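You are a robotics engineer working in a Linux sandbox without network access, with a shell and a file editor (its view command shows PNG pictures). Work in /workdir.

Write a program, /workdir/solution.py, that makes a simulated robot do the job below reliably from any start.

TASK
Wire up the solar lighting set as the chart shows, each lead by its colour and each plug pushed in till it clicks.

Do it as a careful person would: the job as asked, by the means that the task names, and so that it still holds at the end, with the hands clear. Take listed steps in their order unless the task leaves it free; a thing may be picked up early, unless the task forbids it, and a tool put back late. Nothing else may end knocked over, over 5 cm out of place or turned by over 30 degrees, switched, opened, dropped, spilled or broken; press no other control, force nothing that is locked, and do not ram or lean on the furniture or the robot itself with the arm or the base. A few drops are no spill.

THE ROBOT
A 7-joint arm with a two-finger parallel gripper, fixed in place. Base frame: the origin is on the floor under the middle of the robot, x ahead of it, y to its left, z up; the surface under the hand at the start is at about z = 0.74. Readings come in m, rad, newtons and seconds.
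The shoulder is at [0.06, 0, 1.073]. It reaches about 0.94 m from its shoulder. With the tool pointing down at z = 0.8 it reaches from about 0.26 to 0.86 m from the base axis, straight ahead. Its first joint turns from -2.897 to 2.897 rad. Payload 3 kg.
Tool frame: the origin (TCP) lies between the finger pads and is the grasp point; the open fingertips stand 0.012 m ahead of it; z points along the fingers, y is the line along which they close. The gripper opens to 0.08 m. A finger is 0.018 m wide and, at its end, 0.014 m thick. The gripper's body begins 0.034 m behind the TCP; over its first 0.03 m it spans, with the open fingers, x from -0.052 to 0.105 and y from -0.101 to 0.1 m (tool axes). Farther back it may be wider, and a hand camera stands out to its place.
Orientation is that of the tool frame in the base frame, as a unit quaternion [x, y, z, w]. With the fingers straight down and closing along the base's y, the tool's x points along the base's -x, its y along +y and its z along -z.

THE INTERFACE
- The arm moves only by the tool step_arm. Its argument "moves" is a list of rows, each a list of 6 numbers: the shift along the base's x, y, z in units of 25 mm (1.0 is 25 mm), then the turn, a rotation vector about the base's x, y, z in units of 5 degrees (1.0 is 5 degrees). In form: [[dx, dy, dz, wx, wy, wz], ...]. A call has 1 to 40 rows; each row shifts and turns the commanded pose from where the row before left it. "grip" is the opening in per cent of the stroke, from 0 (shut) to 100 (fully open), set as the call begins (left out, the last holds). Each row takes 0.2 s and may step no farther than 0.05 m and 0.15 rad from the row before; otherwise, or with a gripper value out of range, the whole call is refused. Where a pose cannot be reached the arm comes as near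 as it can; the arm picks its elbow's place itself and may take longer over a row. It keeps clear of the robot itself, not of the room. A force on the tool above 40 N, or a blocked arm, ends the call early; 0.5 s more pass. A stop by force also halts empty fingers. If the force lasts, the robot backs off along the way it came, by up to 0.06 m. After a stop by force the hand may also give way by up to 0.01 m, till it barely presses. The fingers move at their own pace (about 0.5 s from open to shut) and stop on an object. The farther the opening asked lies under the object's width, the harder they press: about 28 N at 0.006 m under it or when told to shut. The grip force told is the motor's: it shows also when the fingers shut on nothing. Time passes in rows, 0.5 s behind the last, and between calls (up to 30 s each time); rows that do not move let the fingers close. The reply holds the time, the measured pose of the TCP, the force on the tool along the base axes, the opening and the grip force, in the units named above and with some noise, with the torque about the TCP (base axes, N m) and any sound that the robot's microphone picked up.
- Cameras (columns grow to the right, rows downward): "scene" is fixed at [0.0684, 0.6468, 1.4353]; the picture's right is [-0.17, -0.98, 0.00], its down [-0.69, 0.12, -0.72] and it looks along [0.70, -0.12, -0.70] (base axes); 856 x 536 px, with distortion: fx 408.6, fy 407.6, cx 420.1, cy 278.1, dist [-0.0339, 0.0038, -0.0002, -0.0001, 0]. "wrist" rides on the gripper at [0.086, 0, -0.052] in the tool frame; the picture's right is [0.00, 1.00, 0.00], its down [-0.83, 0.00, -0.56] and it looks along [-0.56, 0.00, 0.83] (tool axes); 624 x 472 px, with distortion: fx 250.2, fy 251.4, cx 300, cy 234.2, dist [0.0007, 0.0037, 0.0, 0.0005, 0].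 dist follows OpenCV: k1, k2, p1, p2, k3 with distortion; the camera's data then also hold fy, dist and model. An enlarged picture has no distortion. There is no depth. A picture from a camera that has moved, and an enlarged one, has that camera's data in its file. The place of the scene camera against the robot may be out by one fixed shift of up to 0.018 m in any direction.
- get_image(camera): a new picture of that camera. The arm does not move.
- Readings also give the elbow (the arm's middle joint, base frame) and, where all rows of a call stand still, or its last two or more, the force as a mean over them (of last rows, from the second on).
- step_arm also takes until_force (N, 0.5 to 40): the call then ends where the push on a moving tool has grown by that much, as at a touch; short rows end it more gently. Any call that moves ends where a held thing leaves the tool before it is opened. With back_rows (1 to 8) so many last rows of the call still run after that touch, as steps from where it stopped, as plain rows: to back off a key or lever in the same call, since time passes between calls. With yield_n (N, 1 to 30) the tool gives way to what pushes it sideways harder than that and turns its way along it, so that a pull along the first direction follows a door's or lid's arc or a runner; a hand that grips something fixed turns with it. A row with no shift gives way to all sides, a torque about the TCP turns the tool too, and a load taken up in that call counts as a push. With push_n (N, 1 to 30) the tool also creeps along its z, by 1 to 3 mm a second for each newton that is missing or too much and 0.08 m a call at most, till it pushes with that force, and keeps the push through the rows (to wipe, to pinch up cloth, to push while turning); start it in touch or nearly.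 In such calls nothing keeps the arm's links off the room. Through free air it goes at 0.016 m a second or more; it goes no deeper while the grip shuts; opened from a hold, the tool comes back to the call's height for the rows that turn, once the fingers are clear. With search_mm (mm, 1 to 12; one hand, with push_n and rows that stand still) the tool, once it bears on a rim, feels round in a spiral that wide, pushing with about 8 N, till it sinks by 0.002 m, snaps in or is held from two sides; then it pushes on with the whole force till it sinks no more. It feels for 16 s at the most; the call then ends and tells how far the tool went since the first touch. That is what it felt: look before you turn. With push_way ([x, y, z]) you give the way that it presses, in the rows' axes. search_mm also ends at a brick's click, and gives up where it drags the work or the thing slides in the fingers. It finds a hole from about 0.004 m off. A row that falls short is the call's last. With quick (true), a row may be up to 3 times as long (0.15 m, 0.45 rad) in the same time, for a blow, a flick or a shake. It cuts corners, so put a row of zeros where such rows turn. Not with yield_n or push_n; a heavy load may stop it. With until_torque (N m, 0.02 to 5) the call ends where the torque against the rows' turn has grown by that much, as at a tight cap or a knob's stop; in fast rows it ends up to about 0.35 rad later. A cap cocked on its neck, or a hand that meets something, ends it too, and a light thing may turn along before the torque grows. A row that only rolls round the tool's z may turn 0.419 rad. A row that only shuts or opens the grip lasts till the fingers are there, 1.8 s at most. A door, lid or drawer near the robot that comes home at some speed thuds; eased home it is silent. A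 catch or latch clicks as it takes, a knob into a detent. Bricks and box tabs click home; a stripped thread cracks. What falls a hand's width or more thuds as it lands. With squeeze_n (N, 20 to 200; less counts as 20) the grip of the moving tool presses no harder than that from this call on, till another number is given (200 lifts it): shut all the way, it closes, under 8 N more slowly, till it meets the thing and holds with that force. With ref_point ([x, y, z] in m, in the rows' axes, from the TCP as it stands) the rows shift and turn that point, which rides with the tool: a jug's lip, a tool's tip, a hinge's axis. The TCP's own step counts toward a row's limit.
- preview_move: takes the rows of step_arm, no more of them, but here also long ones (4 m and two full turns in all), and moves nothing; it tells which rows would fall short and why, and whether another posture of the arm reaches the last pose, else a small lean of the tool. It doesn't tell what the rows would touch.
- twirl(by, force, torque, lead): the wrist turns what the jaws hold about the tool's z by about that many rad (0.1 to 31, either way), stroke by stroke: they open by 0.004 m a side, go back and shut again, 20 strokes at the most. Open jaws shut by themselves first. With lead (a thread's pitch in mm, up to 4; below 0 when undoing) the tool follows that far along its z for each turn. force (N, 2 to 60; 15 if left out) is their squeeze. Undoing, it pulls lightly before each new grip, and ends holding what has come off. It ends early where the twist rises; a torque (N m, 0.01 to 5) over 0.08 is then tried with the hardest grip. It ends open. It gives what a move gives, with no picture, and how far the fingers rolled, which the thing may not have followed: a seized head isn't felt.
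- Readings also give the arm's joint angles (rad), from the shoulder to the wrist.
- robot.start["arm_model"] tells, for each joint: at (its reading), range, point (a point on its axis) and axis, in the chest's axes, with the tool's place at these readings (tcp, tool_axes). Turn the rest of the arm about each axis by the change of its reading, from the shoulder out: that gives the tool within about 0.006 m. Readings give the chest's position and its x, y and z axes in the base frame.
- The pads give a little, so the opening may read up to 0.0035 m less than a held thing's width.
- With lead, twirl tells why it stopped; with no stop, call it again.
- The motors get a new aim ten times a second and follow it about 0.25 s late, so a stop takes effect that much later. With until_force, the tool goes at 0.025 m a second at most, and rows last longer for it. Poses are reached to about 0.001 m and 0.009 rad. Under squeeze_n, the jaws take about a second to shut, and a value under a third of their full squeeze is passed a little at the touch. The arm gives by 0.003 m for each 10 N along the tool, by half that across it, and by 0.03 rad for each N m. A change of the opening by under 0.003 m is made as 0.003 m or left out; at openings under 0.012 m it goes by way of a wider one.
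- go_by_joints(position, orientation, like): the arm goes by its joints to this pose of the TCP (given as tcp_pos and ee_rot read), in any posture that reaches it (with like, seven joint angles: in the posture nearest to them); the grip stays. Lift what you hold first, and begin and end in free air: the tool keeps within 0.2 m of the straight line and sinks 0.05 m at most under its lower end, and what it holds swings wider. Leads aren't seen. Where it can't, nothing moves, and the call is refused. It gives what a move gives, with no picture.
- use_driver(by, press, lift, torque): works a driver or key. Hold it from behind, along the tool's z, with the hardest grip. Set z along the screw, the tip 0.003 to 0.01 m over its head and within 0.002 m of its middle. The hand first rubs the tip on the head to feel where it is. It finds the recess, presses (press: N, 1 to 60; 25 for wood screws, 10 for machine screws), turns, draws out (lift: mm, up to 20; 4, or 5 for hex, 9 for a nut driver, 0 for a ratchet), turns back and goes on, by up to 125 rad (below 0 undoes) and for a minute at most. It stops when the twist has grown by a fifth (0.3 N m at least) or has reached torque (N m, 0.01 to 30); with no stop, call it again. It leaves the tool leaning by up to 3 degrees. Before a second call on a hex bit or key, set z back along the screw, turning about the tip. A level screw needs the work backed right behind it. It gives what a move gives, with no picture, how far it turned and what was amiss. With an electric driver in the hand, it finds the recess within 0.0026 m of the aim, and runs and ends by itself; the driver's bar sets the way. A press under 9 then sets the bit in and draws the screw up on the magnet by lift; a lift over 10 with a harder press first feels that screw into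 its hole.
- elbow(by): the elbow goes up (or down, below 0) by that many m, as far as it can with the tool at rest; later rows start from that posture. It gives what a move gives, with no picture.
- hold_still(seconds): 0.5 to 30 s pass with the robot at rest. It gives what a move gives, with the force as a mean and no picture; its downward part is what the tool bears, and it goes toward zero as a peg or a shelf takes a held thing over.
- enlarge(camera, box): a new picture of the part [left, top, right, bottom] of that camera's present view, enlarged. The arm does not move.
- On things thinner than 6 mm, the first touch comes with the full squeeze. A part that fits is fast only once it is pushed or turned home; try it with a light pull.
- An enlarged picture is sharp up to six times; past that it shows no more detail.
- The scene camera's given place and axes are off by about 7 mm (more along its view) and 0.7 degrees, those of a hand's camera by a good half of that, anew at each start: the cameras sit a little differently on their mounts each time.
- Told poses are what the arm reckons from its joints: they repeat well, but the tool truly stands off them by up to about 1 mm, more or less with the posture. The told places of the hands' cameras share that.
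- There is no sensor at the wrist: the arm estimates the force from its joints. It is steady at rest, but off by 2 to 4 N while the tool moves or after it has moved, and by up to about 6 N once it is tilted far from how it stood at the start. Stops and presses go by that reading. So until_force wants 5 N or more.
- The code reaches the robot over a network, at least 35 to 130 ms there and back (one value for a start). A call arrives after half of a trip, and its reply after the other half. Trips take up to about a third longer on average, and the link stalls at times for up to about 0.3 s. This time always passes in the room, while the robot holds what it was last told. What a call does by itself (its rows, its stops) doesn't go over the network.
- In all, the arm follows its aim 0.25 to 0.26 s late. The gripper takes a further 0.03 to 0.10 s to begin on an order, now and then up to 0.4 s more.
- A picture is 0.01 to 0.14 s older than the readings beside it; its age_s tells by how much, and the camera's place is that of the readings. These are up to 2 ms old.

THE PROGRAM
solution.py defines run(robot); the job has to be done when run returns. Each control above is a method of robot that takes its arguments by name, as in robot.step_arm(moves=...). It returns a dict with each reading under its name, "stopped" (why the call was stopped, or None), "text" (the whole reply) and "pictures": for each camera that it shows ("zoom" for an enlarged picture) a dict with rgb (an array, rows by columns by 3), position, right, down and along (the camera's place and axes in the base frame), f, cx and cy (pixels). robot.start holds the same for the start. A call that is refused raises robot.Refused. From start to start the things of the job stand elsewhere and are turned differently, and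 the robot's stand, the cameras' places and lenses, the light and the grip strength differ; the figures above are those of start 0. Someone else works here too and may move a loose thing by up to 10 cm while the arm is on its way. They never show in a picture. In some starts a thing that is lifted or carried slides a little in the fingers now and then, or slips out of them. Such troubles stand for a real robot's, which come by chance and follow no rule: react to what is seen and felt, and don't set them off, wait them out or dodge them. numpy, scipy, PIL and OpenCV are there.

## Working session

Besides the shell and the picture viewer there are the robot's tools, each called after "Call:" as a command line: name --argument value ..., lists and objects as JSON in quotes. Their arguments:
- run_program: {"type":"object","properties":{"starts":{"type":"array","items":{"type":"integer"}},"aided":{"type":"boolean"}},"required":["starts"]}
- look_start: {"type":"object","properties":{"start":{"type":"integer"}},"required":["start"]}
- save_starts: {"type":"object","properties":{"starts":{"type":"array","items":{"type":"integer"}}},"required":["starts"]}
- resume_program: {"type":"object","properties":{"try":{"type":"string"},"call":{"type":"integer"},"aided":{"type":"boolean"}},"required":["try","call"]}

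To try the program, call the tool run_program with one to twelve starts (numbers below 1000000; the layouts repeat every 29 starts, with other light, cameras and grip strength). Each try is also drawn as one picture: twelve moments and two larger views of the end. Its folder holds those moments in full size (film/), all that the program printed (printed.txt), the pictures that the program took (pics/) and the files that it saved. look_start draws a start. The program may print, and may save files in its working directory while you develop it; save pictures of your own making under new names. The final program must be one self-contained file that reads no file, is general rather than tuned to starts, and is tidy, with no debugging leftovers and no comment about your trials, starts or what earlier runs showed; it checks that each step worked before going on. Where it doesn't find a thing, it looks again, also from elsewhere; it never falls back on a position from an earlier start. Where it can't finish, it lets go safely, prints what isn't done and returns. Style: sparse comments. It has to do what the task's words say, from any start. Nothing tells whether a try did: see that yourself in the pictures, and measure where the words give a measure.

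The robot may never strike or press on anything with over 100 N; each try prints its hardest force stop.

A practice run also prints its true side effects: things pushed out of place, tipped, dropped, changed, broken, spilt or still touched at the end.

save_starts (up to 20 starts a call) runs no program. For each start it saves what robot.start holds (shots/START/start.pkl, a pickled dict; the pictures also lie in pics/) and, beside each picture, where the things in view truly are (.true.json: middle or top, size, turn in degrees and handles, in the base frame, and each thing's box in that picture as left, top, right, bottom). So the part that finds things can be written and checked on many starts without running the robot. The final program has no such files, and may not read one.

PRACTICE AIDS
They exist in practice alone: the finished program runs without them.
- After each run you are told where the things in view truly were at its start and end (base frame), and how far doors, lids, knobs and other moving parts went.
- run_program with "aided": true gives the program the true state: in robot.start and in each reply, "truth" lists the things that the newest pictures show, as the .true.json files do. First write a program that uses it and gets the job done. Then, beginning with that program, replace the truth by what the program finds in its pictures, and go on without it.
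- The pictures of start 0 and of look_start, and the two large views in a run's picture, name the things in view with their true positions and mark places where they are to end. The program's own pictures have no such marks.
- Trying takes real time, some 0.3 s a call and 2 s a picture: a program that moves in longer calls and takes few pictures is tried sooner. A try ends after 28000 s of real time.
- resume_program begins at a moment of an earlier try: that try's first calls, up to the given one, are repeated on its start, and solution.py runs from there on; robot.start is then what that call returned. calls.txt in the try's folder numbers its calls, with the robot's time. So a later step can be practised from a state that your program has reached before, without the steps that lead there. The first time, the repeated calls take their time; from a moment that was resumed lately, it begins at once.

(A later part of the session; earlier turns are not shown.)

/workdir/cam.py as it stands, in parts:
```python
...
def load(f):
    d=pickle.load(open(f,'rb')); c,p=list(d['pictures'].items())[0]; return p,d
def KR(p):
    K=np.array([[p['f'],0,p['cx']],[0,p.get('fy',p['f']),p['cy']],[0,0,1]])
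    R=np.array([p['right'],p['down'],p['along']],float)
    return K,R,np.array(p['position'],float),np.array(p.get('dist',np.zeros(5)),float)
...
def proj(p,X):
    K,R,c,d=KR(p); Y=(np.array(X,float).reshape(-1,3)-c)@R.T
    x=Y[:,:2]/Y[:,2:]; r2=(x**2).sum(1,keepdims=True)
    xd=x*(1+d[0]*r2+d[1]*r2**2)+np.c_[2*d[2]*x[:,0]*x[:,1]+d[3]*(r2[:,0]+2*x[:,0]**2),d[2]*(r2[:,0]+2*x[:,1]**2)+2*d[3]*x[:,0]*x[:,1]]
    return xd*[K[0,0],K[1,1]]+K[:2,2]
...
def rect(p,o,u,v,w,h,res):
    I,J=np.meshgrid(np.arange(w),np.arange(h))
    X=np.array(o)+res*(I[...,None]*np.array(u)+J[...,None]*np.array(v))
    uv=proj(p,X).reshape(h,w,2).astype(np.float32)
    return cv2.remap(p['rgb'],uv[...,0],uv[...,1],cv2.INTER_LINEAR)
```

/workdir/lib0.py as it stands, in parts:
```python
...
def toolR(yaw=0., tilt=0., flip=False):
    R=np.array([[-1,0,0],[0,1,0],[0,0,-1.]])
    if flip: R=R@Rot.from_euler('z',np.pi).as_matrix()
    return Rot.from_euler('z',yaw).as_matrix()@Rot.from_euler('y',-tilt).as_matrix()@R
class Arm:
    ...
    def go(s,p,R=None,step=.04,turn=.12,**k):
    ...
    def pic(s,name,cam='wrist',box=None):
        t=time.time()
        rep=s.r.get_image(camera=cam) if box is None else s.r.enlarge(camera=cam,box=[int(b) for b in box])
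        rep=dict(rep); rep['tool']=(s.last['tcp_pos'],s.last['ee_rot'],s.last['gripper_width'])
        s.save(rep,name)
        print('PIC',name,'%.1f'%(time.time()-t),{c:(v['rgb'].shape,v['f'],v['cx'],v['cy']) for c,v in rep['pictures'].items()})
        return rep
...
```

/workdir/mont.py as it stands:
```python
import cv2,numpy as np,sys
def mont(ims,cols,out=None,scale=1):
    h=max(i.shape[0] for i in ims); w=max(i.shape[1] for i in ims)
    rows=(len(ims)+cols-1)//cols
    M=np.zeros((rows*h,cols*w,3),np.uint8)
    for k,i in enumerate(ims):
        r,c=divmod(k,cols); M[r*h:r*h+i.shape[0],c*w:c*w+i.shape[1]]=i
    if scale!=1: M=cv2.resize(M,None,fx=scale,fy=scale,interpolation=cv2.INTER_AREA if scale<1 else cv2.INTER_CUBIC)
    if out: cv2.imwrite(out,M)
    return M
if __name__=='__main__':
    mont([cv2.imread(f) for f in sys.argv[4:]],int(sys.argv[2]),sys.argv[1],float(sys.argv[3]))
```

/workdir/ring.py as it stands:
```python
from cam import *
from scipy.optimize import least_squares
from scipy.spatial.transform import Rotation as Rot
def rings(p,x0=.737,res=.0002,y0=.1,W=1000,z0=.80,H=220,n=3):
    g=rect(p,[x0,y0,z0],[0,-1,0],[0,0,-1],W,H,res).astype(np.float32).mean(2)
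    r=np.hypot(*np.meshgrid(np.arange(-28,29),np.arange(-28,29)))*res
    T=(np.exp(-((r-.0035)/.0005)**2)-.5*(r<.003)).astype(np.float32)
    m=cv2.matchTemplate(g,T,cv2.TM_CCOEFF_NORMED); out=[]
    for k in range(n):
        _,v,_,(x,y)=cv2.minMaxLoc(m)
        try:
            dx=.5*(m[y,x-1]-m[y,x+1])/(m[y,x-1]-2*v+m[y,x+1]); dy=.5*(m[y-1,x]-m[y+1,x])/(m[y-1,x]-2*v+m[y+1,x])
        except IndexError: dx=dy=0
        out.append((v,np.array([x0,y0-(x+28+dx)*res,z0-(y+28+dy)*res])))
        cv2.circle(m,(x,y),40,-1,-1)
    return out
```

```bash
cd /workdir; grep -v ^GO runs/007_start0/printed.txt; python3 - <<'E'
from ring import *
from mont import mont
def corr(p,x=[-0.004,0.0013,0.0058,0.0016,0.0043,0.0059]):
    x=np.array(x);K,R,c,d=KR(p); q=dict(p); q['position']=c+x[:3]@R
    q['right'],q['down'],q['along']=Rot.from_rotvec(x[3:6]).as_matrix()@R
    return q
ims=[load('runs/007_start0/h%d.pkl'%k)[0]['rgb'][...,::-1] for k in range(3)]
p=corr(load('runs/006_start0/top.pkl')[0])
a=np.radians(-22);u=np.array([np.cos(a),np.sin(a),0]);v=np.array([u[1],-u[0],0])
i=rect(p,np.array([.609,.042,.7465])-.04*u-.025*v,u,v,800,500,1e-4)[...,::-1].copy()
for k in range(0,800,10): cv2.line(i,(k,0),(k,500 if k%100==0 else 20),(0,255,255),1)
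for k in range(0,500,10): cv2.line(i,(0,k),(800 if k%250==0 else 20,k),(0,255,255),1)
print(p['position'])
mont(ims+[i],2,'tmp/a.png')
E
```

```text
PIC h0 1.5 {'zoom': ((537, 856, 3), 731.0, 37.4, 465.7)}
PIC h1 1.8 {'zoom': ((537, 856, 3), 731.0, 37.4, 465.7)}
PIC h2 1.3 {'zoom': ((537, 856, 3), 731.0, 37.4, 465.7)}
PROBE {'tilt': 31} 31.1 [0.6747, -0.0047, 0.7554] [3.0, -1.7, 0.0] [-0.152, 0.77, 0.229, 2.166, 0.421, -0.358, -0.468] stopped in row 26: the force o []
PROBE {'tilt': 33} 33.0 [0.6749, -0.0047, 0.7553] [2.7, -3.1, -0.6] [-0.182, 0.785, 0.253, 2.175, 0.38, -0.41, -0.447] stopped in row 26: the force o []
PROBE {'tilt': 35} 35.0 [0.6749, -0.0054, 0.7553] [3.4, -1.3, 0.1] [-0.195, 0.799, 0.264, 2.182, 0.346, -0.464, -0.429] stopped in row 26: the force o []
PROBE {'tilt': 37} 36.9 [0.6751, -0.0047, 0.7582] [0.2, -1.7, 4.2] [-0.223, 0.81, 0.283, 2.192, 0.3, -0.51, -0.407] stopped in row 24: the force o []
PROBE {'tilt': 40} 39.7 [0.6753, -0.0053, 0.7635] [2.5, -3.3, -2.7] [-0.091, 0.796, 0.103, 2.215, 0.086, -0.562, -0.134] stopped in row 22: the force o []
PROBE {'tilt': 45} 41.4 [0.6762, -0.0052, 0.7853] [2.7, -1.1, -1.6] [0.0, 0.742, -0.019, 2.25, -0.037, -0.572, 0.033] None ['out of reach, approached as far as the arm can: row 8 (row 8: joint 6 at its end (1 is at the shoulder); short by 0.003 m and 0.0 rad)']
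PROBE {'tilt': 26, 'y': -0.01} 26.3 [0.7136, -0.0096, 0.7873] [2.1, -1.4, -1.7] [-0.047, 0.7, 0.019, 2.07, -0.072, -0.091, 0.035] stopped in row 15: the force o []
PROBE {'tilt': 30, 'y': -0.01} 29.5 [0.717, -0.0102, 0.7866] [1.2, -2.8, -1.6] [-0.04, 0.721, 0.012, 2.075, -0.07, -0.169, 0.035] stopped in row 16: the force o []
PROBE {'tilt': 33, 'y': -0.01} 33.2 [0.722, -0.0098, 0.7867] [1.7, -3.2, -0.6] [-0.019, 0.745, -0.007, 2.073, -0.056, -0.255, 0.04] stopped in row 19: the force o []
PROBE {'tilt': 36, 'y': -0.01} 35.7 [0.7257, -0.0102, 0.7866] [1.5, -3.6, -1.5] [-0.028, 0.764, -0.002, 2.068, -0.065, -0.314, 0.037] stopped in row 21: the force o []
PROBE {'tilt': 39, 'y': -0.01} 39.0 [0.7253, -0.01, 0.7865] [1.8, -2.0, -0.7] [-0.012, 0.785, -0.014, 2.077, -0.047, -0.4, 0.035] stopped in row 21: the force o []
PROBE {'tilt': 26, 'y': -0.16} 26.3 [0.7134, -0.1598, 0.7864] [0.2, -1.7, -0.1] [-0.534, 0.763, 0.241, 1.974, -0.354, -0.01, -0.04] stopped in row 15: the force o []
PROBE {'tilt': 30, 'y': -0.16} 29.8 [0.7173, -0.16, 0.7861] [0.4, -2.1, -2.3] [-0.538, 0.784, 0.239, 1.979, -0.356, -0.094, -0.045] stopped in row 17: the force o []
PROBE {'tilt': 33, 'y': -0.16} 33.1 [0.7236, -0.1596, 0.7875] [1.7, -1.6, 0.2] [-0.529, 0.803, 0.229, 1.974, -0.353, -0.168, -0.049] stopped in row 19: the force o []
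PROBE {'tilt': 36, 'y': -0.16} 35.7 [0.7257, -0.1602, 0.7864] [1.7, -2.5, -0.8] [-0.527, 0.822, 0.223, 1.974, -0.353, -0.234, -0.054] stopped in row 21: the force o []
PROBE {'tilt': 39, 'y': -0.16} 39.2 [0.7254, -0.1602, 0.786] [1.9, -2.5, -2.8] [-0.522, 0.841, 0.213, 1.983, -0.351, -0.321, -0.061] stopped in row 21: the force o []
PROBE {'tilt': 26, 'y': -0.372} 26.0 [0.7178, -0.3717, 0.7853] [2.7, -2.1, -3.1] [-1.037, 1.045, 0.564, 1.559, -0.539, 0.316, -0.323] stopped in row 17: the force o []
PROBE {'tilt': 30, 'y': -0.372} 30.0 [0.7213, -0.3728, 0.7863] [2.0, -3.0, -3.0] [-1.058, 1.065, 0.579, 1.574, -0.529, 0.234, -0.349] stopped in row 19: the force o []
PROBE {'tilt': 33, 'y': -0.372} 32.9 [0.7237, -0.3722, 0.787] [1.1, -2.1, -1.7] [-1.077, 1.082, 0.599, 1.585, -0.52, 0.178, -0.375] stopped in row 21: the force o []
PROBE {'tilt': 36, 'y': -0.372} 35.7 [0.7258, -0.3716, 0.7869] [2.3, -2.8, -2.8] [-1.091, 1.1, 0.611, 1.595, -0.517, 0.119, -0.398] stopped in row 22: the force o []
PROBE {'tilt': 39, 'y': -0.372} 39.3 [0.7257, -0.3721, 0.7868] [1.2, -2.2, -2.4] [-1.121, 1.127, 0.635, 1.611, -0.52, 0.051, -0.435] stopped in row 21: the force o []
[0.6199233  0.03588633 0.96381465]
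```

View /workdir/tmp/a.png

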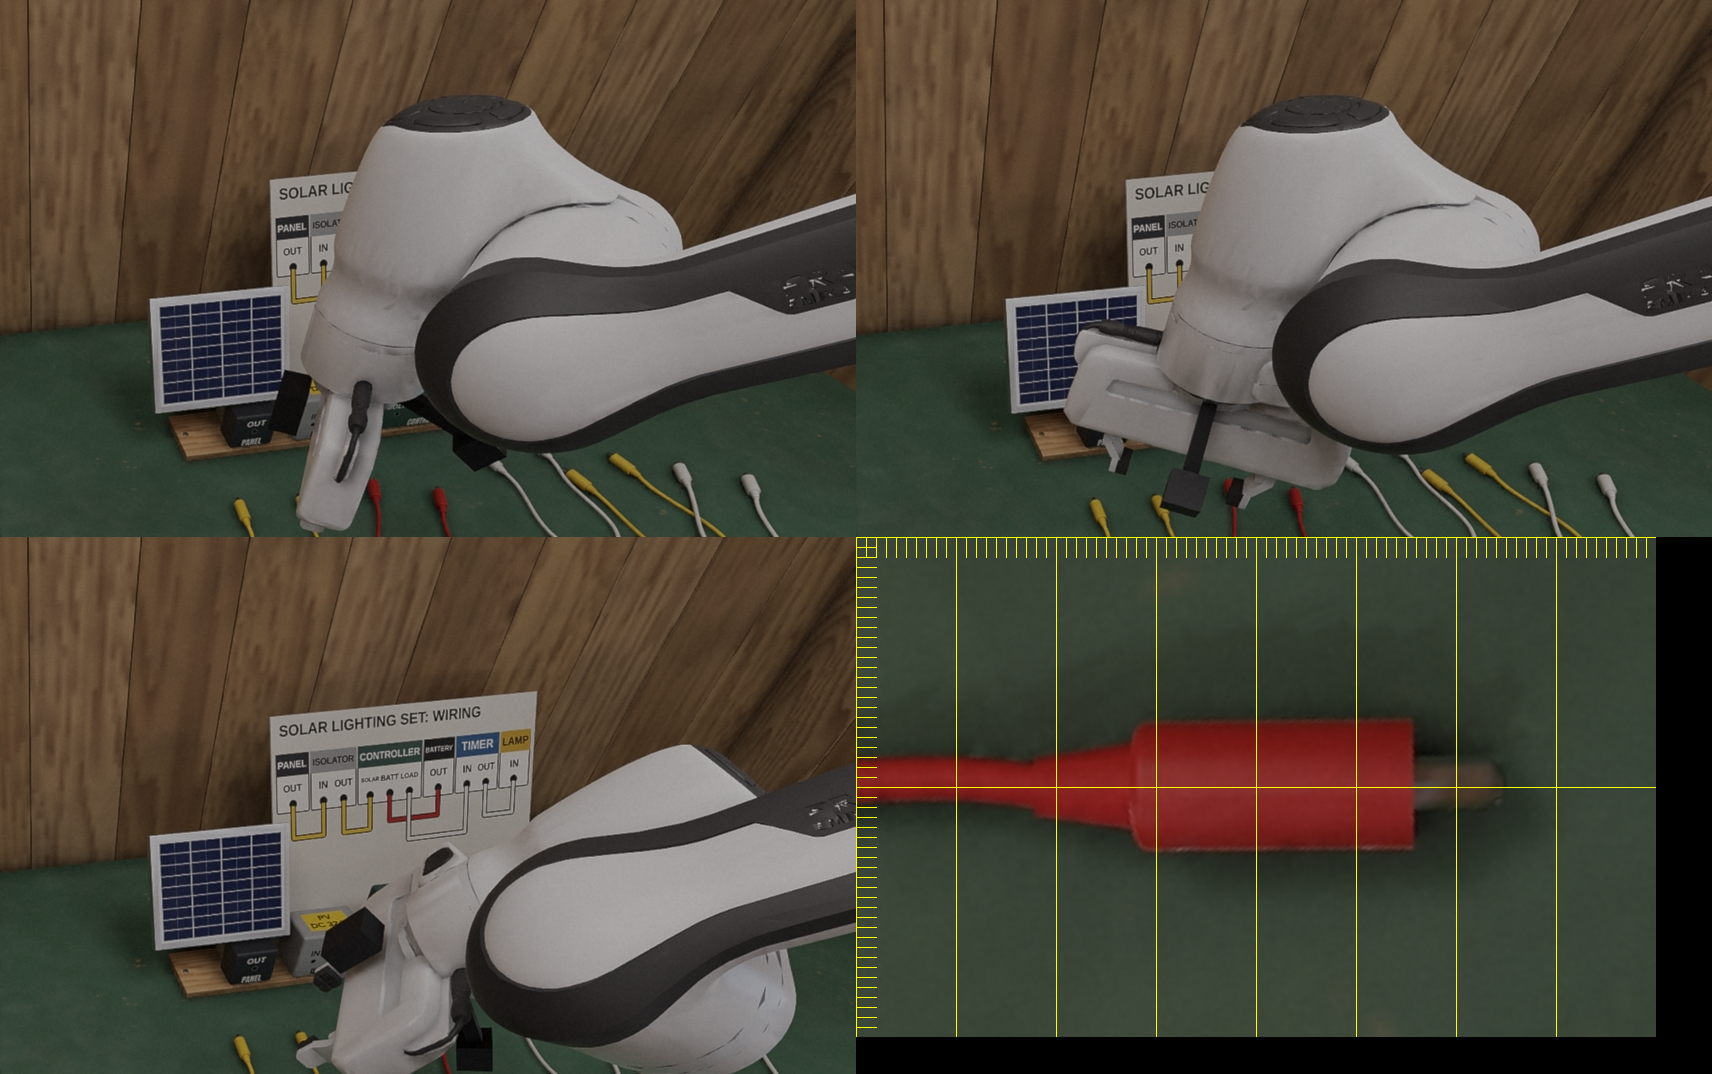

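```bash
cd /workdir; cat > e5.py <<'E'
def sync(a):
    a.p=np.array(a.last['tcp_pos']); a.R=Rot.from_quat(a.last['ee_rot']).as_matrix()
def show(a,tag):
    r=a.last
    print(tag,r['tcp_pos'],r['ee_rot'],r['ft_force'],r['wrist_torque'],r['gripper_width'],r['grasp_force'],r['stopped'],[l for l in r['text'].split('\n')[12:] if 'chest' not in l])
def fine(a,p,R):
    for i in range(2):
        a.last=a.r.hold_still(seconds=.5)
        sv=a.p.copy(),a.R.copy()
        e=np.array(p)-a.last['tcp_pos']
        if np.abs(e).max()<.0003: break
        a.go(a.p+e)
def plugs(a):
    r=a.r.get_image(camera='scene')
    return [t for t in r['truth'] if 'plug' in t['name']] if isinstance(r['truth'],list) else [t for t in r['truth']['things'] if 'plug' in t['name']]
def run(robot):
    a=Arm(robot)
    T=np.radians(31.5)
    for k,(c,yaw,S) in enumerate([([.609,.042],-22,[.7402,-.0098,.7802]),([.662,-.064],11,[.7402,-.0598,.7802])]):
        yaw=np.radians(yaw); u=np.array([np.cos(yaw),np.sin(yaw),0])
        front=np.r_[c,0]+.0155*u
        g=front-.024*u; g[2]=.7558
        a.go(g+[0,0,.08]-.02*u,toolR(yaw,T),grip=38)
        a.pic('g%d_0'%k)
        a.go(g+[0,0,.02]); a.pic('g%d_1'%k)
        a.go(g,step=.005); fine(a,g,a.R); show(a,'down')
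        a.pic('g%d_2'%k,box=[248,300,352,378])
        a.last=robot.step_arm(moves=[[0]*6],grip=0); show(a,'shut')
        a.pic('g%d_3'%k,box=[248,300,352,378])
        a.go(a.p+[0,0,.035],step=.01); show(a,'lift')
        q=np.array(S)+[-.024-.009-.012,0,.0093]
        a.go(q,toolR(0,T),step=.01); fine(a,q,a.R); show(a,'pre')
        a.pic('g%d_4'%k); a.pic('g%d_5'%k,box=[248,300,352,378])
        for i in range(14):
            a.go(a.p+[.002 if i else .008,0,0],step=.002); show(a,'push%d'%i)
            if a.last['ft_force'][0]<-25 or 'click' in a.last['text']: break
        a.pic('g%d_6'%k,box=[248,300,352,378])
        a.pic('g%d_s'%k,'scene',[580,190,740,290])
        a.last=robot.step_arm(moves=[[0]*6],grip=35); show(a,'open'); sync(a)
        a.go(a.p+[-.03,0,.05],step=.01)
        a.pic('g%d_7'%k)
    a.go([.6,0,.92],toolR()); a.pic('end')
E
cat lib0.py e5.py > solution.py
```

```text
(no output)
```

Call:
run_program --starts '[0]' --aided true

```text
start 0: the program ran to its end; ended at 74 s after 77 calls; force stops 0; side effects: none; picture: runs/008_start0/film.png
truly, at the start (base frame, m): yellow lead middle [0.515, -0.214, 0.743]; yellow plug middle [0.61, -0.155, 0.746], turned -78.0 degrees; yellow plug middle [0.626, -0.233, 0.746], turned -79.0 degrees; yellow lead middle [0.526, 0.265, 0.743]; yellow plug middle [0.634, 0.297, 0.746], turned -95.0 degrees; yellow plug middle [0.628, 0.217, 0.746], turned -95.0 degrees; red lead middle [0.526, 0.118, 0.743]; red plug middle [0.639, 0.117, 0.746], turned -112.0 degrees; red plug middle [0.609, 0.042, 0.746], turned -112.0 degrees; white lead middle [0.486, -0.28, 0.745]; white plug middle [0.596, -0.295, 0.747], turned -118.0 degrees; white plug middle [0.562, -0.366, 0.746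], turned -121.0 degrees; white lead middle [0.565, -0.107, 0.743]; white plug middle [0.662, -0.064, 0.746], turned -79.0 degrees; white plug middle [0.678, -0.142, 0.746], turned -79.0 degrees
truly, at the end (base frame, m): yellow lead middle [0.515, -0.214, 0.743]; yellow plug middle [0.61, -0.155, 0.747], turned -78.0 degrees; yellow plug middle [0.626, -0.233, 0.746], turned -79.0 degrees; yellow lead middle [0.526, 0.265, 0.743]; yellow plug middle [0.634, 0.297, 0.746], turned -95.0 degrees; yellow plug middle [0.628, 0.217, 0.746], turned -95.0 degrees; red lead middle [0.594, 0.026, 0.751]; red plug middle [0.654, 0.124, 0.747], turned -67.0 degrees; red plug middle [0.726, -0.01, 0.78], turned -90.0 degrees; white lead middle [0.486, -0.28, 0.745]; white plug middle [0.596, -0.295, 0.747], turned -118.0 degrees; white plug middle [0.562, -0.366, 0.746], turned -121.0 degrees; white lead middle [0.605, -0.074, 0.753]; white plug middle [0.726, -0.06, 0.78], turned -90.0 degrees; white plug middle [0.682, -0.147, 0.747], turned -92.0 degrees; wiring chart middle [0.952, -0.046, 0.873], turned -88.0 degrees
.4, -1.7, -2.0] 0.0119 None [] 1.9
push5 [0.7111, -0.0594, 0.7894] [-0.001, 0.962, -0.001, 0.275] [-4.4, -1.7, -2.0] [-0.07, 0.01, 0.15] 0.0119 28.1 None []
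GO [ 0.7063 -0.06    0.7871] -> [0.7117, -0.0596, 0.7894] [-0.002, 0.962, -0.001, 0.274] [-6.6, -1.6, -1.3] 0.0119 None [] 2.4
push6 [0.7117, -0.0596, 0.7894] [-0.002, 0.962, -0.001, 0.274] [-6.6, -1.6, -1.3] [-0.07, 0.07, 0.17] 0.0119 28.5 None []
GO [ 0.7083 -0.06    0.7871] -> [0.7125, -0.0594, 0.7895] [-0.001, 0.962, -0.002, 0.274] [-9.8, -2.7, -0.7] 0.0119 None [] 1.6
push7 [0.7125, -0.0594, 0.7895] [-0.001, 0.962, -0.002, 0.274] [-9.8, -2.7, -0.7] [-0.08, 0.11, 0.1] 0.0119 28.2 None []
GO [ 0.7103 -0.06    0.7871] -> [0.7168, -0.0596, 0.7894] [-0.001, 0.962, -0.002, 0.274] [-6.5, -2.2, -0.7] 0.0119 None [] 2.1
push8 [0.7168, -0.0596, 0.7894] [-0.001, 0.962, -0.002, 0.274] [-6.5, -2.2, -0.7] [0.01, 0.16, 0.13] 0.0119 28.4 None ['heard: snap']
GO [ 0.7123 -0.06    0.7871] -> [0.7171, -0.0596, 0.7894] [-0.001, 0.962, -0.001, 0.274] [-11.5, -2.9, 0.3] 0.0119 None [] 1.5
push9 [0.7171, -0.0596, 0.7894] [-0.001, 0.962, -0.001, 0.274] [-11.5, -2.9, 0.3] [0.0, 0.18, 0.1] 0.0119 28.6 None []
GO [ 0.7143 -0.06    0.7871] -> [0.7172, -0.0597, 0.7893] [-0.001, 0.962, -0.001, 0.272] [-18.3, -2.5, 0.9] 0.0119 None [] 1.4
push10 [0.7172, -0.0597, 0.7893] [-0.001, 0.962, -0.001, 0.272] [-18.3, -2.5, 0.9] [0.0, 0.23, 0.1] 0.0119 27.9 None []
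GO [ 0.7163 -0.06    0.7871] -> [0.7173, -0.0597, 0.7892] [-0.002, 0.962, -0.002, 0.271] [-21.0, -2.3, 1.3] 0.0119 None [] 2.8
push11 [0.7173, -0.0597, 0.7892] [-0.002, 0.962, -0.002, 0.271] [-21.0, -2.3, 1.3] [-0.01, 0.28, 0.1] 0.0119 27.8 None []
GO [ 0.7183 -0.06    0.7871] -> [0.7181, -0.0595, 0.789] [-0.001, 0.963, -0.001, 0.27] [-25.3, -2.1, 2.4] 0.0119 None [] 1.7
push12 [0.7181, -0.0595, 0.789] [-0.001, 0.963, -0.001, 0.27] [-25.3, -2.1, 2.4] [0.02, 0.39, 0.05] 0.0119 27.8 None []
PIC g1_6 1.1 {'zoom': ((471, 624, 3), 1500.4, 312.1, -389.7)}
PIC g1_s 1.2 {'zoom': ((537, 856, 3), 2104.0, -827.8, 468.8)}
open [0.718, -0.0595, 0.7891] [-0.001, 0.963, -0.001, 0.27] [1.9, -3.0, -1.0] [0.06, 0.15, 0.01] 0.0281 0.1 None []
GO [ 0.688  -0.0595  0.8391] -> [0.6967, -0.0596, 0.8392] [-0.002, 0.961, -0.003, 0.278] [1.9, -2.5, -2.8] 0.0281 None [] 1.2
PIC g1_7 1.6 {'wrist': ((472, 624, 3), 250.2, 300.0, 234.2)}
GO [0.6  0.   0.92] -> [0.6098, -0.0008, 0.9201] [0.001, 1.0, 0.0, 0.009] [1.5, -2.0, -1.2] 0.0281 None [] 1.5
PIC end 1.0 {'wrist': ((472, 624, 3), 250.2, 300.0, 234.2)}
```

```bash
cd /workdir; grep -v '^GO\|^PIC' runs/008_start0/printed.txt | cut -c1-250; python3 - <<'E'
from ring import *
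from mont import mont
ims=[load('runs/008_start0/%s.pkl'%k)[0]['rgb'][::-1,::-1,::-1] for k in ['g0_0','g0_1','g0_2','g0_3','g0_4','g0_5','g0_6','g0_7','g1_5','g1_6','g1_7','end']]
mont(ims,4,'tmp/a.png',.75)
E
```

```text
down [0.6009, 0.0457, 0.7564] [0.181, 0.945, -0.053, 0.268] [3.3, -1.4, -1.9] [0.07, 0.21, -0.13] 0.0306 0.0 None []
shut [0.6007, 0.0453, 0.756] [0.181, 0.945, -0.053, 0.268] [3.3, -1.3, -1.7] [0.05, 0.25, -0.16] 0.0119 28.2 None []
lift [0.5998, 0.0457, 0.7912] [0.181, 0.945, -0.053, 0.268] [2.6, -2.2, -3.5] [0.0, -0.16, 0.0] 0.0119 27.9 None []
pre [0.6962, -0.0097, 0.7898] [0.0, 0.962, 0.0, 0.274] [1.0, -3.3, -1.9] [0.13, -0.04, 0.06] 0.0119 28.5 None []
push0 [0.7039, -0.0096, 0.7896] [0.0, 0.962, 0.0, 0.274] [2.0, -1.5, -1.1] [0.05, 0.1, 0.12] 0.0119 27.3 None []
push1 [0.7057, -0.009, 0.7898] [0.0, 0.962, 0.0, 0.274] [2.1, -1.9, -1.0] [0.03, 0.02, 0.13] 0.0119 27.3 None []
push2 [0.7075, -0.0092, 0.7896] [0.0, 0.962, 0.0, 0.274] [1.2, -1.2, -2.6] [-0.15, 0.0, 0.12] 0.0119 28.1 None []
push3 [0.709, -0.0094, 0.7896] [0.001, 0.962, 0.001, 0.273] [-1.6, -1.3, -1.9] [-0.07, 0.07, 0.1] 0.0119 27.9 None []
push4 [0.71, -0.0093, 0.7896] [0.001, 0.962, 0.001, 0.273] [-4.1, -0.7, -2.1] [-0.07, 0.09, 0.17] 0.0119 27.6 None []
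push5 [0.7115, -0.0094, 0.7896] [0.0, 0.962, 0.001, 0.271] [-6.9, -1.2, -1.3] [-0.18, 0.02, 0.01] 0.0119 27.9 None []
push6 [0.7122, -0.0094, 0.7898] [0.0, 0.963, 0.001, 0.271] [-11.2, -1.3, -0.6] [-0.15, -0.04, 0.05] 0.0119 28.3 None []
push7 [0.7158, -0.0093, 0.7896] [0.001, 0.962, 0.001, 0.271] [-7.3, -2.0, -1.3] [0.04, -0.03, 0.08] 0.0119 28.1 None ['heard: snap']
push8 [0.7167, -0.0095, 0.7896] [0.0, 0.962, 0.001, 0.271] [-9.6, -2.9, -0.2] [0.01, -0.08, 0.07] 0.0119 28.3 None []
push9 [0.7168, -0.0095, 0.7895] [0.0, 0.963, 0.001, 0.271] [-16.1, -3.1, 0.7] [0.01, -0.07, 0.08] 0.0119 28.6 None []
push10 [0.7169, -0.0096, 0.7891] [0.0, 0.963, 0.002, 0.268] [-21.4, -3.0, -0.5] [-0.02, 0.02, 0.11] 0.0119 28.1 None []
push11 [0.7173, -0.0093, 0.7888] [0.0, 0.964, 0.001, 0.266] [-26.8, -4.5, 0.7] [0.01, 0.14, 0.1] 0.0119 27.7 None []
open [0.7178, -0.0096, 0.7878] [0.001, 0.964, 0.001, 0.266] [2.1, -2.7, -1.3] [0.12, 0.0, 0.17] 0.0281 0.1 None []
down [0.6539, -0.0657, 0.7562] [-0.093, 0.956, 0.026, 0.276] [2.8, -2.9, -1.7] [0.36, 0.12, 0.26] 0.031 0.1 None []
shut [0.6532, -0.065, 0.7559] [-0.093, 0.956, 0.026, 0.276] [3.2, -3.1, -1.8] [0.34, 0.12, 0.21] 0.0119 28.0 None []
lift [0.6527, -0.0655, 0.7908] [-0.093, 0.956, 0.026, 0.276] [4.0, -1.7, -3.0] [0.2, 0.01, -0.14] 0.0119 27.5 None []
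pre [0.6947, -0.0602, 0.7897] [-0.002, 0.961, -0.002, 0.276] [2.6, -3.1, -1.9] [0.15, -0.06, 0.23] 0.0119 28.0 None []
push0 [0.7025, -0.0597, 0.7886] [-0.002, 0.961, -0.002, 0.276] [2.0, -1.3, -0.8] [0.03, 0.0, 0.05] 0.0119 27.6 None []
push1 [0.7044, -0.0601, 0.7888] [-0.001, 0.961, -0.002, 0.276] [1.4, -1.9, -1.0] [-0.1, -0.03, 0.1] 0.0119 27.8 None []
push2 [0.7067, -0.0595, 0.7889] [-0.002, 0.961, -0.002, 0.276] [1.1, -2.2, -2.5] [-0.1, -0.11, 0.12] 0.0119 28.3 None []
push3 [0.7083, -0.0596, 0.7893] [-0.002, 0.961, -0.002, 0.276] [-0.9, -1.7, -2.6] [0.11, -0.21, 0.18] 0.0119 27.3 None []
push4 [0.7095, -0.0596, 0.7894] [-0.002, 0.962, -0.001, 0.275] [-2.2, -1.3, -2.4] [0.08, -0.09, 0.2] 0.0119 27.7 None []
push5 [0.7111, -0.0594, 0.7894] [-0.001, 0.962, -0.001, 0.275] [-4.4, -1.7, -2.0] [-0.07, 0.01, 0.15] 0.0119 28.1 None []
push6 [0.7117, -0.0596, 0.7894] [-0.002, 0.962, -0.001, 0.274] [-6.6, -1.6, -1.3] [-0.07, 0.07, 0.17] 0.0119 28.5 None []
push7 [0.7125, -0.0594, 0.7895] [-0.001, 0.962, -0.002, 0.274] [-9.8, -2.7, -0.7] [-0.08, 0.11, 0.1] 0.0119 28.2 None []
push8 [0.7168, -0.0596, 0.7894] [-0.001, 0.962, -0.002, 0.274] [-6.5, -2.2, -0.7] [0.01, 0.16, 0.13] 0.0119 28.4 None ['heard: snap']
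push9 [0.7171, -0.0596, 0.7894] [-0.001, 0.962, -0.001, 0.274] [-11.5, -2.9, 0.3] [0.0, 0.18, 0.1] 0.0119 28.6 None []
push10 [0.7172, -0.0597, 0.7893] [-0.001, 0.962, -0.001, 0.272] [-18.3, -2.5, 0.9] [0.0, 0.23, 0.1] 0.0119 27.9 None []
push11 [0.7173, -0.0597, 0.7892] [-0.002, 0.962, -0.002, 0.271] [-21.0, -2.3, 1.3] [-0.01, 0.28, 0.1] 0.0119 27.8 None []
push12 [0.7181, -0.0595, 0.789] [-0.001, 0.963, -0.001, 0.27] [-25.3, -2.1, 2.4] [0.02, 0.39, 0.05] 0.0119 27.8 None []
open [0.718, -0.0595, 0.7891] [-0.001, 0.963, -0.001, 0.27] [1.9, -3.0, -1.0] [0.06, 0.15, 0.01] 0.0281 0.1 None []
```

View /workdir/tmp/a.png

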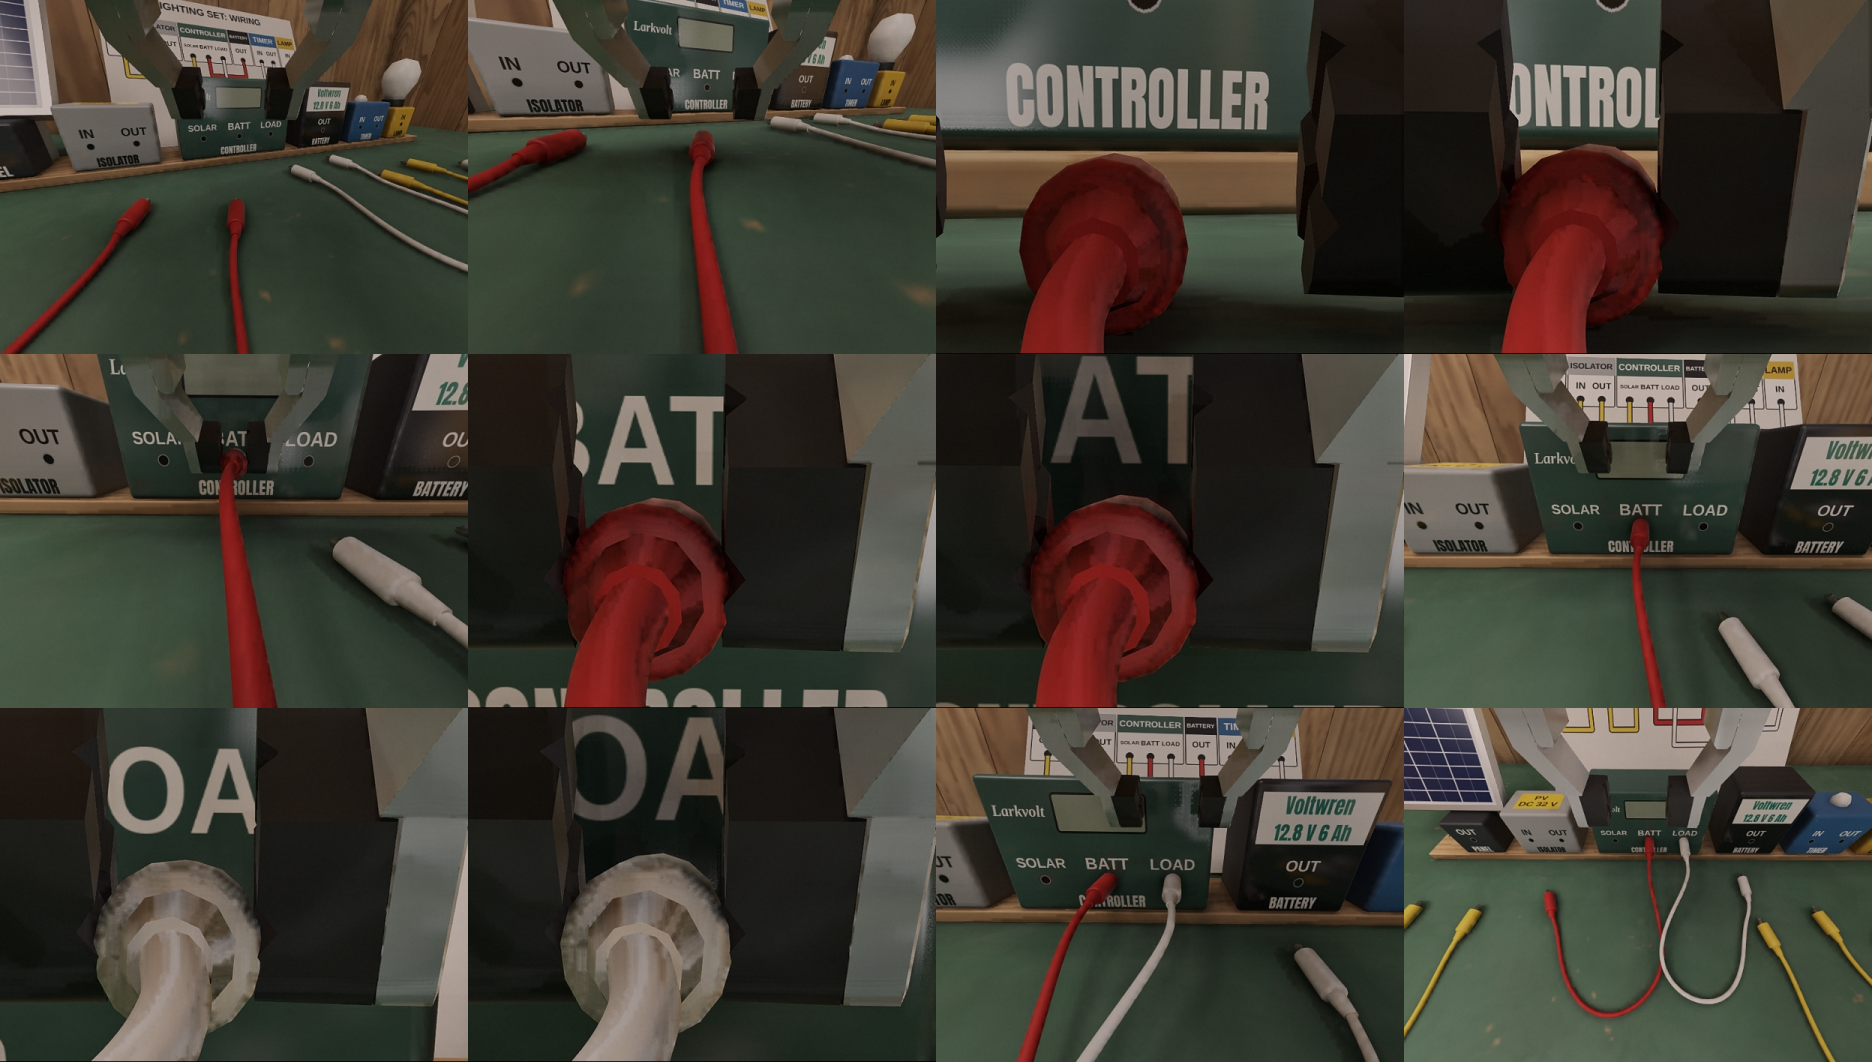

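```bash
cd /workdir; python3 - <<'E'
from ring import *
import json
np.set_printoptions(linewidth=200,suppress=True,precision=2)
for s in range(29):
    d=pickle.load(open(f'shots/{s}/start.pkl','rb')); p=d['pictures']['wrist']; im=p['rgb'].astype(float)
    T=json.load(open(f'shots/{s}/pics/000_wrist.true.json'))['things']
    a=im[:300].reshape(-1,3); g=a[(a[:,1]>1.12*a[:,0])&(a[:,1]>1.02*a[:,2])]; t=np.median(g,0)
    out=[]
    for c in ('white','yellow','red'):
        v=[]
        for th in T:
            if th['name']==c+' plug':
                b=th['box']; q=im[max(b[1],0):b[3],max(b[0],0):b[2]].reshape(-1,3)
                if len(q)>30: v.append(q[np.argsort(q[:,0])[-len(q)//6:]].mean(0))
        out.append(np.median(v,0)/t if v else None)
    L=[np.array(th['corners']) for th in T if 'lead' in th['name']]
    print(s,t,np.round(t/t[1],2),np.percentile(g[:,0]/g[:,1],[5,95]),*out)
D='runs/005_start0/'
S0=np.array([[.737,.045,.779],[.737,-.005,.779],[.737,-.055,.779]])
obs=[];A=[];b=[]
for n in ['c%dz'%k for k in range(14)]:
    p,d=load(D+n+'.pkl'); p['tcp']=np.array(d['tool'][0])
    A.append(np.c_[KR(p)[1].T,np.eye(3)]); b.append(p['position']-p['tcp'])
    for v,X in rings(p):
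        j=np.argmin(np.linalg.norm(S0-X,axis=1))
        if v>.6 and np.linalg.norm(S0[j]-X)<.008: obs.append((n,p,j,proj(p,X)[0]))
A=np.vstack(A);b=np.concatenate(b);x=np.linalg.lstsq(A,b)[0];print(x*1e3,np.std(A@x-b)*1e3)
def res(x,use):
    r=[]
    for n,p,j,uv in use:
        K,R,c,d=KR(p); q=dict(p); q['position']=p['tcp']+x[:3]@R
        q['right'],q['down'],q['along']=Rot.from_rotvec(x[3:6]).as_matrix()@R
        X=x[6:15].reshape(3,3)[j]
        r.append((proj(q,X)[0]-uv)/p['f']*np.linalg.norm(X-c)*1e3)
    return np.concatenate(r)
s=least_squares(res,np.r_[0,-.042,-.091,np.zeros(3),S0.ravel()],args=(obs,),x_scale=1e-3)
print(s.x*1e3,np.std(s.fun))
E
```

```text
0 [66. 80. 64.] [0.82 1.   0.8 ] [0.79 0.86] [2.66 2.04 2.42] [2.64 1.81 0.92] [1.99 0.44 0.5 ]
1 [79. 99. 81.] [0.8  1.   0.82] [0.76 0.83] [2.44 1.88 2.23] [2.36 1.62 0.77] [1.99 0.63 0.72]
2 [74. 93. 74.] [0.8 1.  0.8] [0.76 0.84] [2.48 1.9  2.26] [2.43 1.6  0.81] [2.11 0.66 0.77]
3 [69. 85. 69.] [0.81 1.   0.81] [0.77 0.84] [2.58 1.97 2.32] [2.5  1.66 0.74] [2.03 0.47 0.51]Traceback (most recent call last):
  File "<stdin>", line 13, in <module>
KeyError: 'box'
```

```bash
cd /workdir; python3 - <<'E'
from ring import *
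import json
np.set_printoptions(linewidth=200,suppress=True,precision=2)
for s in range(4,29):
    d=pickle.load(open(f'shots/{s}/start.pkl','rb')); p=d['pictures']['wrist']; im=p['rgb'].astype(float)
    T=json.load(open(f'shots/{s}/pics/000_wrist.true.json'))['things']
    a=im[:300].reshape(-1,3); g=a[(a[:,1]>1.12*a[:,0])&(a[:,1]>1.02*a[:,2])]; t=np.median(g,0)
    out=[]
    for c in ('white','yellow','red'):
        v=[]
        for th in T:
            if th['name']==c+' plug' and 'box' in th:
                b=th['box']; q=im[max(b[1],0):b[3],max(b[0],0):b[2]].reshape(-1,3)
                if len(q)>30: v.append(q[np.argsort(q[:,0])[-len(q)//6:]].mean(0))
        out.append(np.median(v,0)/t if v else None)
    print(s,t,np.round(t/t[1],2),np.percentile(g[:,0]/g[:,1],[5,95]),*out)
D='runs/005_start0/'
S0=np.array([[.737,.045,.779],[.737,-.005,.779],[.737,-.055,.779]])
obs=[];A=[];b=[]
for n in ['c%dz'%k for k in range(14)]:
    p,d=load(D+n+'.pkl'); p['tcp']=np.array(d['tool'][0])
    A.append(np.c_[KR(p)[1].T,np.eye(3)]); b.append(p['position']-p['tcp'])
    for v,X in rings(p):
        j=np.argmin(np.linalg.norm(S0-X,axis=1))
        if v>.6 and np.linalg.norm(S0[j]-X)<.008: obs.append((n,p,j,proj(p,X)[0]))
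A=np.vstack(A);b=np.concatenate(b);x=np.linalg.lstsq(A,b)[0];print(x*1e3,np.std(A@x-b)*1e3)
def res(x,use):
    r=[]
    for n,p,j,uv in use:
        K,R,c,d=KR(p); q=dict(p); q['position']=p['tcp']+x[:3]@R
        q['right'],q['down'],q['along']=Rot.from_rotvec(x[3:6]).as_matrix()@R
        X=x[6:15].reshape(3,3)[j]
        r.append((proj(q,X)[0]-uv)/p['f']*np.linalg.norm(X-c)*1e3)
    return np.concatenate(r)
s=least_squares(res,np.r_[0,-.042,-.091,np.zeros(3),S0.ravel()],args=(obs,),x_scale=1e-3)
print(s.x*1e3,np.std(s.fun))
E
```

```text
4 [72. 95. 80.] [0.76 1.   0.84] [0.73 0.79] [2.88 2.16 2.53] [2.81 1.86 0.86] None
5 [59. 79. 66.] [0.75 1.   0.84] [0.71 0.79] [2.75 2.05 2.41] [2.83 1.86 0.8 ] [2.4  0.49 0.55]
6 [65. 89. 78.] [0.73 1.   0.88] [0.69 0.76] [2.82 2.13 2.47] [2.79 1.88 0.95] [2.13 0.55 0.6 ]
7 [59. 77. 62.] [0.77 1.   0.81] [0.72 0.8 ] [2.65 1.99 2.38] [2.68 1.78 0.86] [2.   0.41 0.46]
8 [76. 93. 74.] [0.82 1.   0.8 ] [0.77 0.86] [2.63 2.02 2.39] [2.63 1.8  0.91] [2.14 0.52 0.6 ]
9 [73. 95. 77.] [0.77 1.   0.81] [0.73 0.82] [2.61 1.97 2.34] [2.6  1.72 0.81] [2.05 0.48 0.53]
10 [71. 93. 78.] [0.76 1.   0.84] [0.74 0.81] [2.58 1.94 2.28] [2.5  1.64 0.78] [1.93 0.43 0.48]
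11 [59. 77. 65.] [0.77 1.   0.84] [0.73 0.8 ] [2.73 2.05 2.37] [2.78 1.82 0.82] [1.99 0.43 0.49]
12 [61. 80. 68.] [0.76 1.   0.85] [0.72 0.8 ] [2.99 2.28 2.65] [2.83 1.89 0.99] [2.33 0.56 0.63]
13 [75. 94. 76.] [0.8  1.   0.81] [0.76 0.84] [2.7  2.05 2.44] [2.73 1.82 0.83] [2.13 0.47 0.53]
14 [73. 91. 75.] [0.8  1.   0.82] [0.76 0.85] [2.57 1.96 2.29] [2.49 1.62 0.72] [2.03 0.48 0.54]
15 [69. 91. 74.] [0.76 1.   0.81] [0.73 0.8 ] [2.72 2.05 2.44] [2.63 1.78 1.  ] [2.11 0.49 0.56]
16 [ 80. 109.  94.] [0.73 1.   0.86] [0.7  0.77] [2.66 2.02 2.34] [2.62 1.76 0.94] [2.07 0.52 0.58]
17 [ 77. 100.  83.] [0.77 1.   0.83] [0.73 0.82] [2.58 1.96 2.32] [2.56 1.72 0.83] [2.06 0.46 0.51]
18 [73. 93. 77.] [0.78 1.   0.83] [0.74 0.82] [2.65 2.03 2.37] [2.68 1.81 0.87] [2.09 0.48 0.54]
19 [48. 62. 51.] [0.77 1.   0.82] [0.71 0.81] [3.04 2.28 2.69] [2.98 1.95 0.83] None
20 [63. 78. 64.] [0.81 1.   0.82] [0.76 0.85] [2.66 2.02 2.4 ] [2.62 1.77 0.83] [1.96 0.45 0.5 ]
21 [ 84. 102.  81.] [0.82 1.   0.79] [0.78 0.85] [2.56 1.99 2.36] [2.55 1.74 0.81] [1.95 0.44 0.51]
22 [68. 83. 66.] [0.82 1.   0.8 ] [0.77 0.86] [2.66 2.06 2.47] [2.57 1.73 0.85] [2.12 0.46 0.52]
23 [68. 87. 70.] [0.78 1.   0.8 ] [0.74 0.82] [2.63 1.99 2.35] [2.6  1.72 0.8 ] [1.98 0.45 0.49]
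24 [59. 78. 66.] [0.76 1.   0.85] [0.71 0.79] [2.68 2.04 2.39] [2.55 1.69 0.77] [2.09 0.47 0.53]
25 [68. 84. 67.] [0.81 1.   0.8 ] [0.77 0.84] [2.68 2.05 2.44] [2.7  1.79 0.85] [2.05 0.55 0.64]
26 [65. 85. 71.] [0.76 1.   0.84] [0.72 0.8 ] [2.65 2.   2.35] [2.6  1.75 0.83] [2.24 0.47 0.54]
27 [75. 97. 79.] [0.77 1.   0.81] [0.74 0.81] [2.47 1.87 2.24] [2.48 1.65 0.8 ] [1.91 0.43 0.5 ]
28 [74. 92. 71.] [0.8  1.   0.77] [0.77 0.85] [2.38 1.83 2.21] [2.35 1.58 0.72] [1.92 0.43 0.48]
[ -0.02 -42.12 -91.61   0.66  -0.56  -2.03] 0.1375638761760537
[ -4.15 -39.97 -86.    -2.11   3.99   4.37 739.57  40.07 780.24 739.5   -9.92 780.4  739.5  -59.87 780.5 ] 0.11900492722533991
```

```bash
cd /workdir; cat > e6.py <<'E'
def sync(a):
    a.p=np.array(a.last['tcp_pos']); a.R=Rot.from_quat(a.last['ee_rot']).as_matrix()
def run(robot):
    a=Arm(robot)
    T=np.radians(31.5)
    c,yaw,S=[.609,.042],-22,np.array([.74,-.01,.78])
    yaw=np.radians(yaw); u=np.array([np.cos(yaw),np.sin(yaw),0])
    g=np.r_[c,0]+.0155*u-.024*u; g[2]=.7558
    a.go(g+[0,0,.08]-.02*u,toolR(yaw,T),grip=38)
    a.go(g+[0,0,.02]); a.go(g,step=.005)
    a.last=robot.step_arm(moves=[[0]*6],grip=0)
    R=Rot.from_quat(a.last['ee_rot']).as_matrix()
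    tip=R.T@(np.r_[c,.7465]+.0245*u-a.last['tcp_pos'])
    def tipat():
        return np.round((np.array(a.last['tcp_pos'])+Rot.from_quat(a.last['ee_rot']).apply(tip)-S)*1e3,1)
    a.go(a.p+[0,0,.035],step=.01)
    pv=robot.preview_move(moves=[[4,0,0,0,0,0],[20,0,0,0,0,0],[-40,0,0,0,0,0]]); print('PV',pv)
    pv=robot.preview_move(moves=[[1,0,0,0,0,0]]); print('PV',pv)
    for dy,dz,yw,pt,full in [(0,0,0,0,0),(1.5,0,0,0,0),(2.2,0,0,0,0),(3,0,0,0,0),(4,0,0,0,0),(-2,0,0,0,0),(-3,0,0,0,0),(0,2,0,0,0),(0,3,0,0,0),(0,-2,0,0,0),(0,-3,0,0,0),(0,0,0,0,1),(0,0,0,6,1),(0,0,0,12,1),(1.5,0,0,0,1),(0,0,0,0,0)]:
        R=toolR(np.radians(yw),T+np.radians(pt))
        q=S+[-.004,dy*1e-3,dz*1e-3]-R@tip
        a.go(q,R,step=.01); t0=tipat(); f0=np.array(a.last['ft_force'])
        r=a.last=robot.step_arm(moves=[[.04,0,0,0,0,0]]*22,until_force=8)
        print('T',dy,dz,yw,pt,t0,tipat(),np.round(r['ft_force']-f0,1),str(r['stopped'])[:18],r['text'].split('\n')[12:-2])
        sync(a)
        if full:
            r=a.last=robot.step_arm(moves=[[.04,0,0,0,0,0]]*22,until_force=16)
            print('  F',tipat(),np.round(r['ft_force']-f0,1),str(r['stopped'])[:18],r['text'].split('\n')[12:-2]); print({k:v for k,v in r.items() if k not in('text','truth')})
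            for i in range(12):
                r=a.last=robot.step_arm(moves=[[-.08,0,0,0,0,0]])
                print('  B',tipat(),np.round(r['ft_force']-f0,1),r['text'].split('\n')[12:-2])
                if tipat()[0]<1: break
            sync(a)
        a.go(a.p+[-.012,0,0],step=.004); sync(a)
    a.pic('g',box=[248,300,352,378])
E
cat lib0.py e6.py > solution.py
```

```text
(no output)
```

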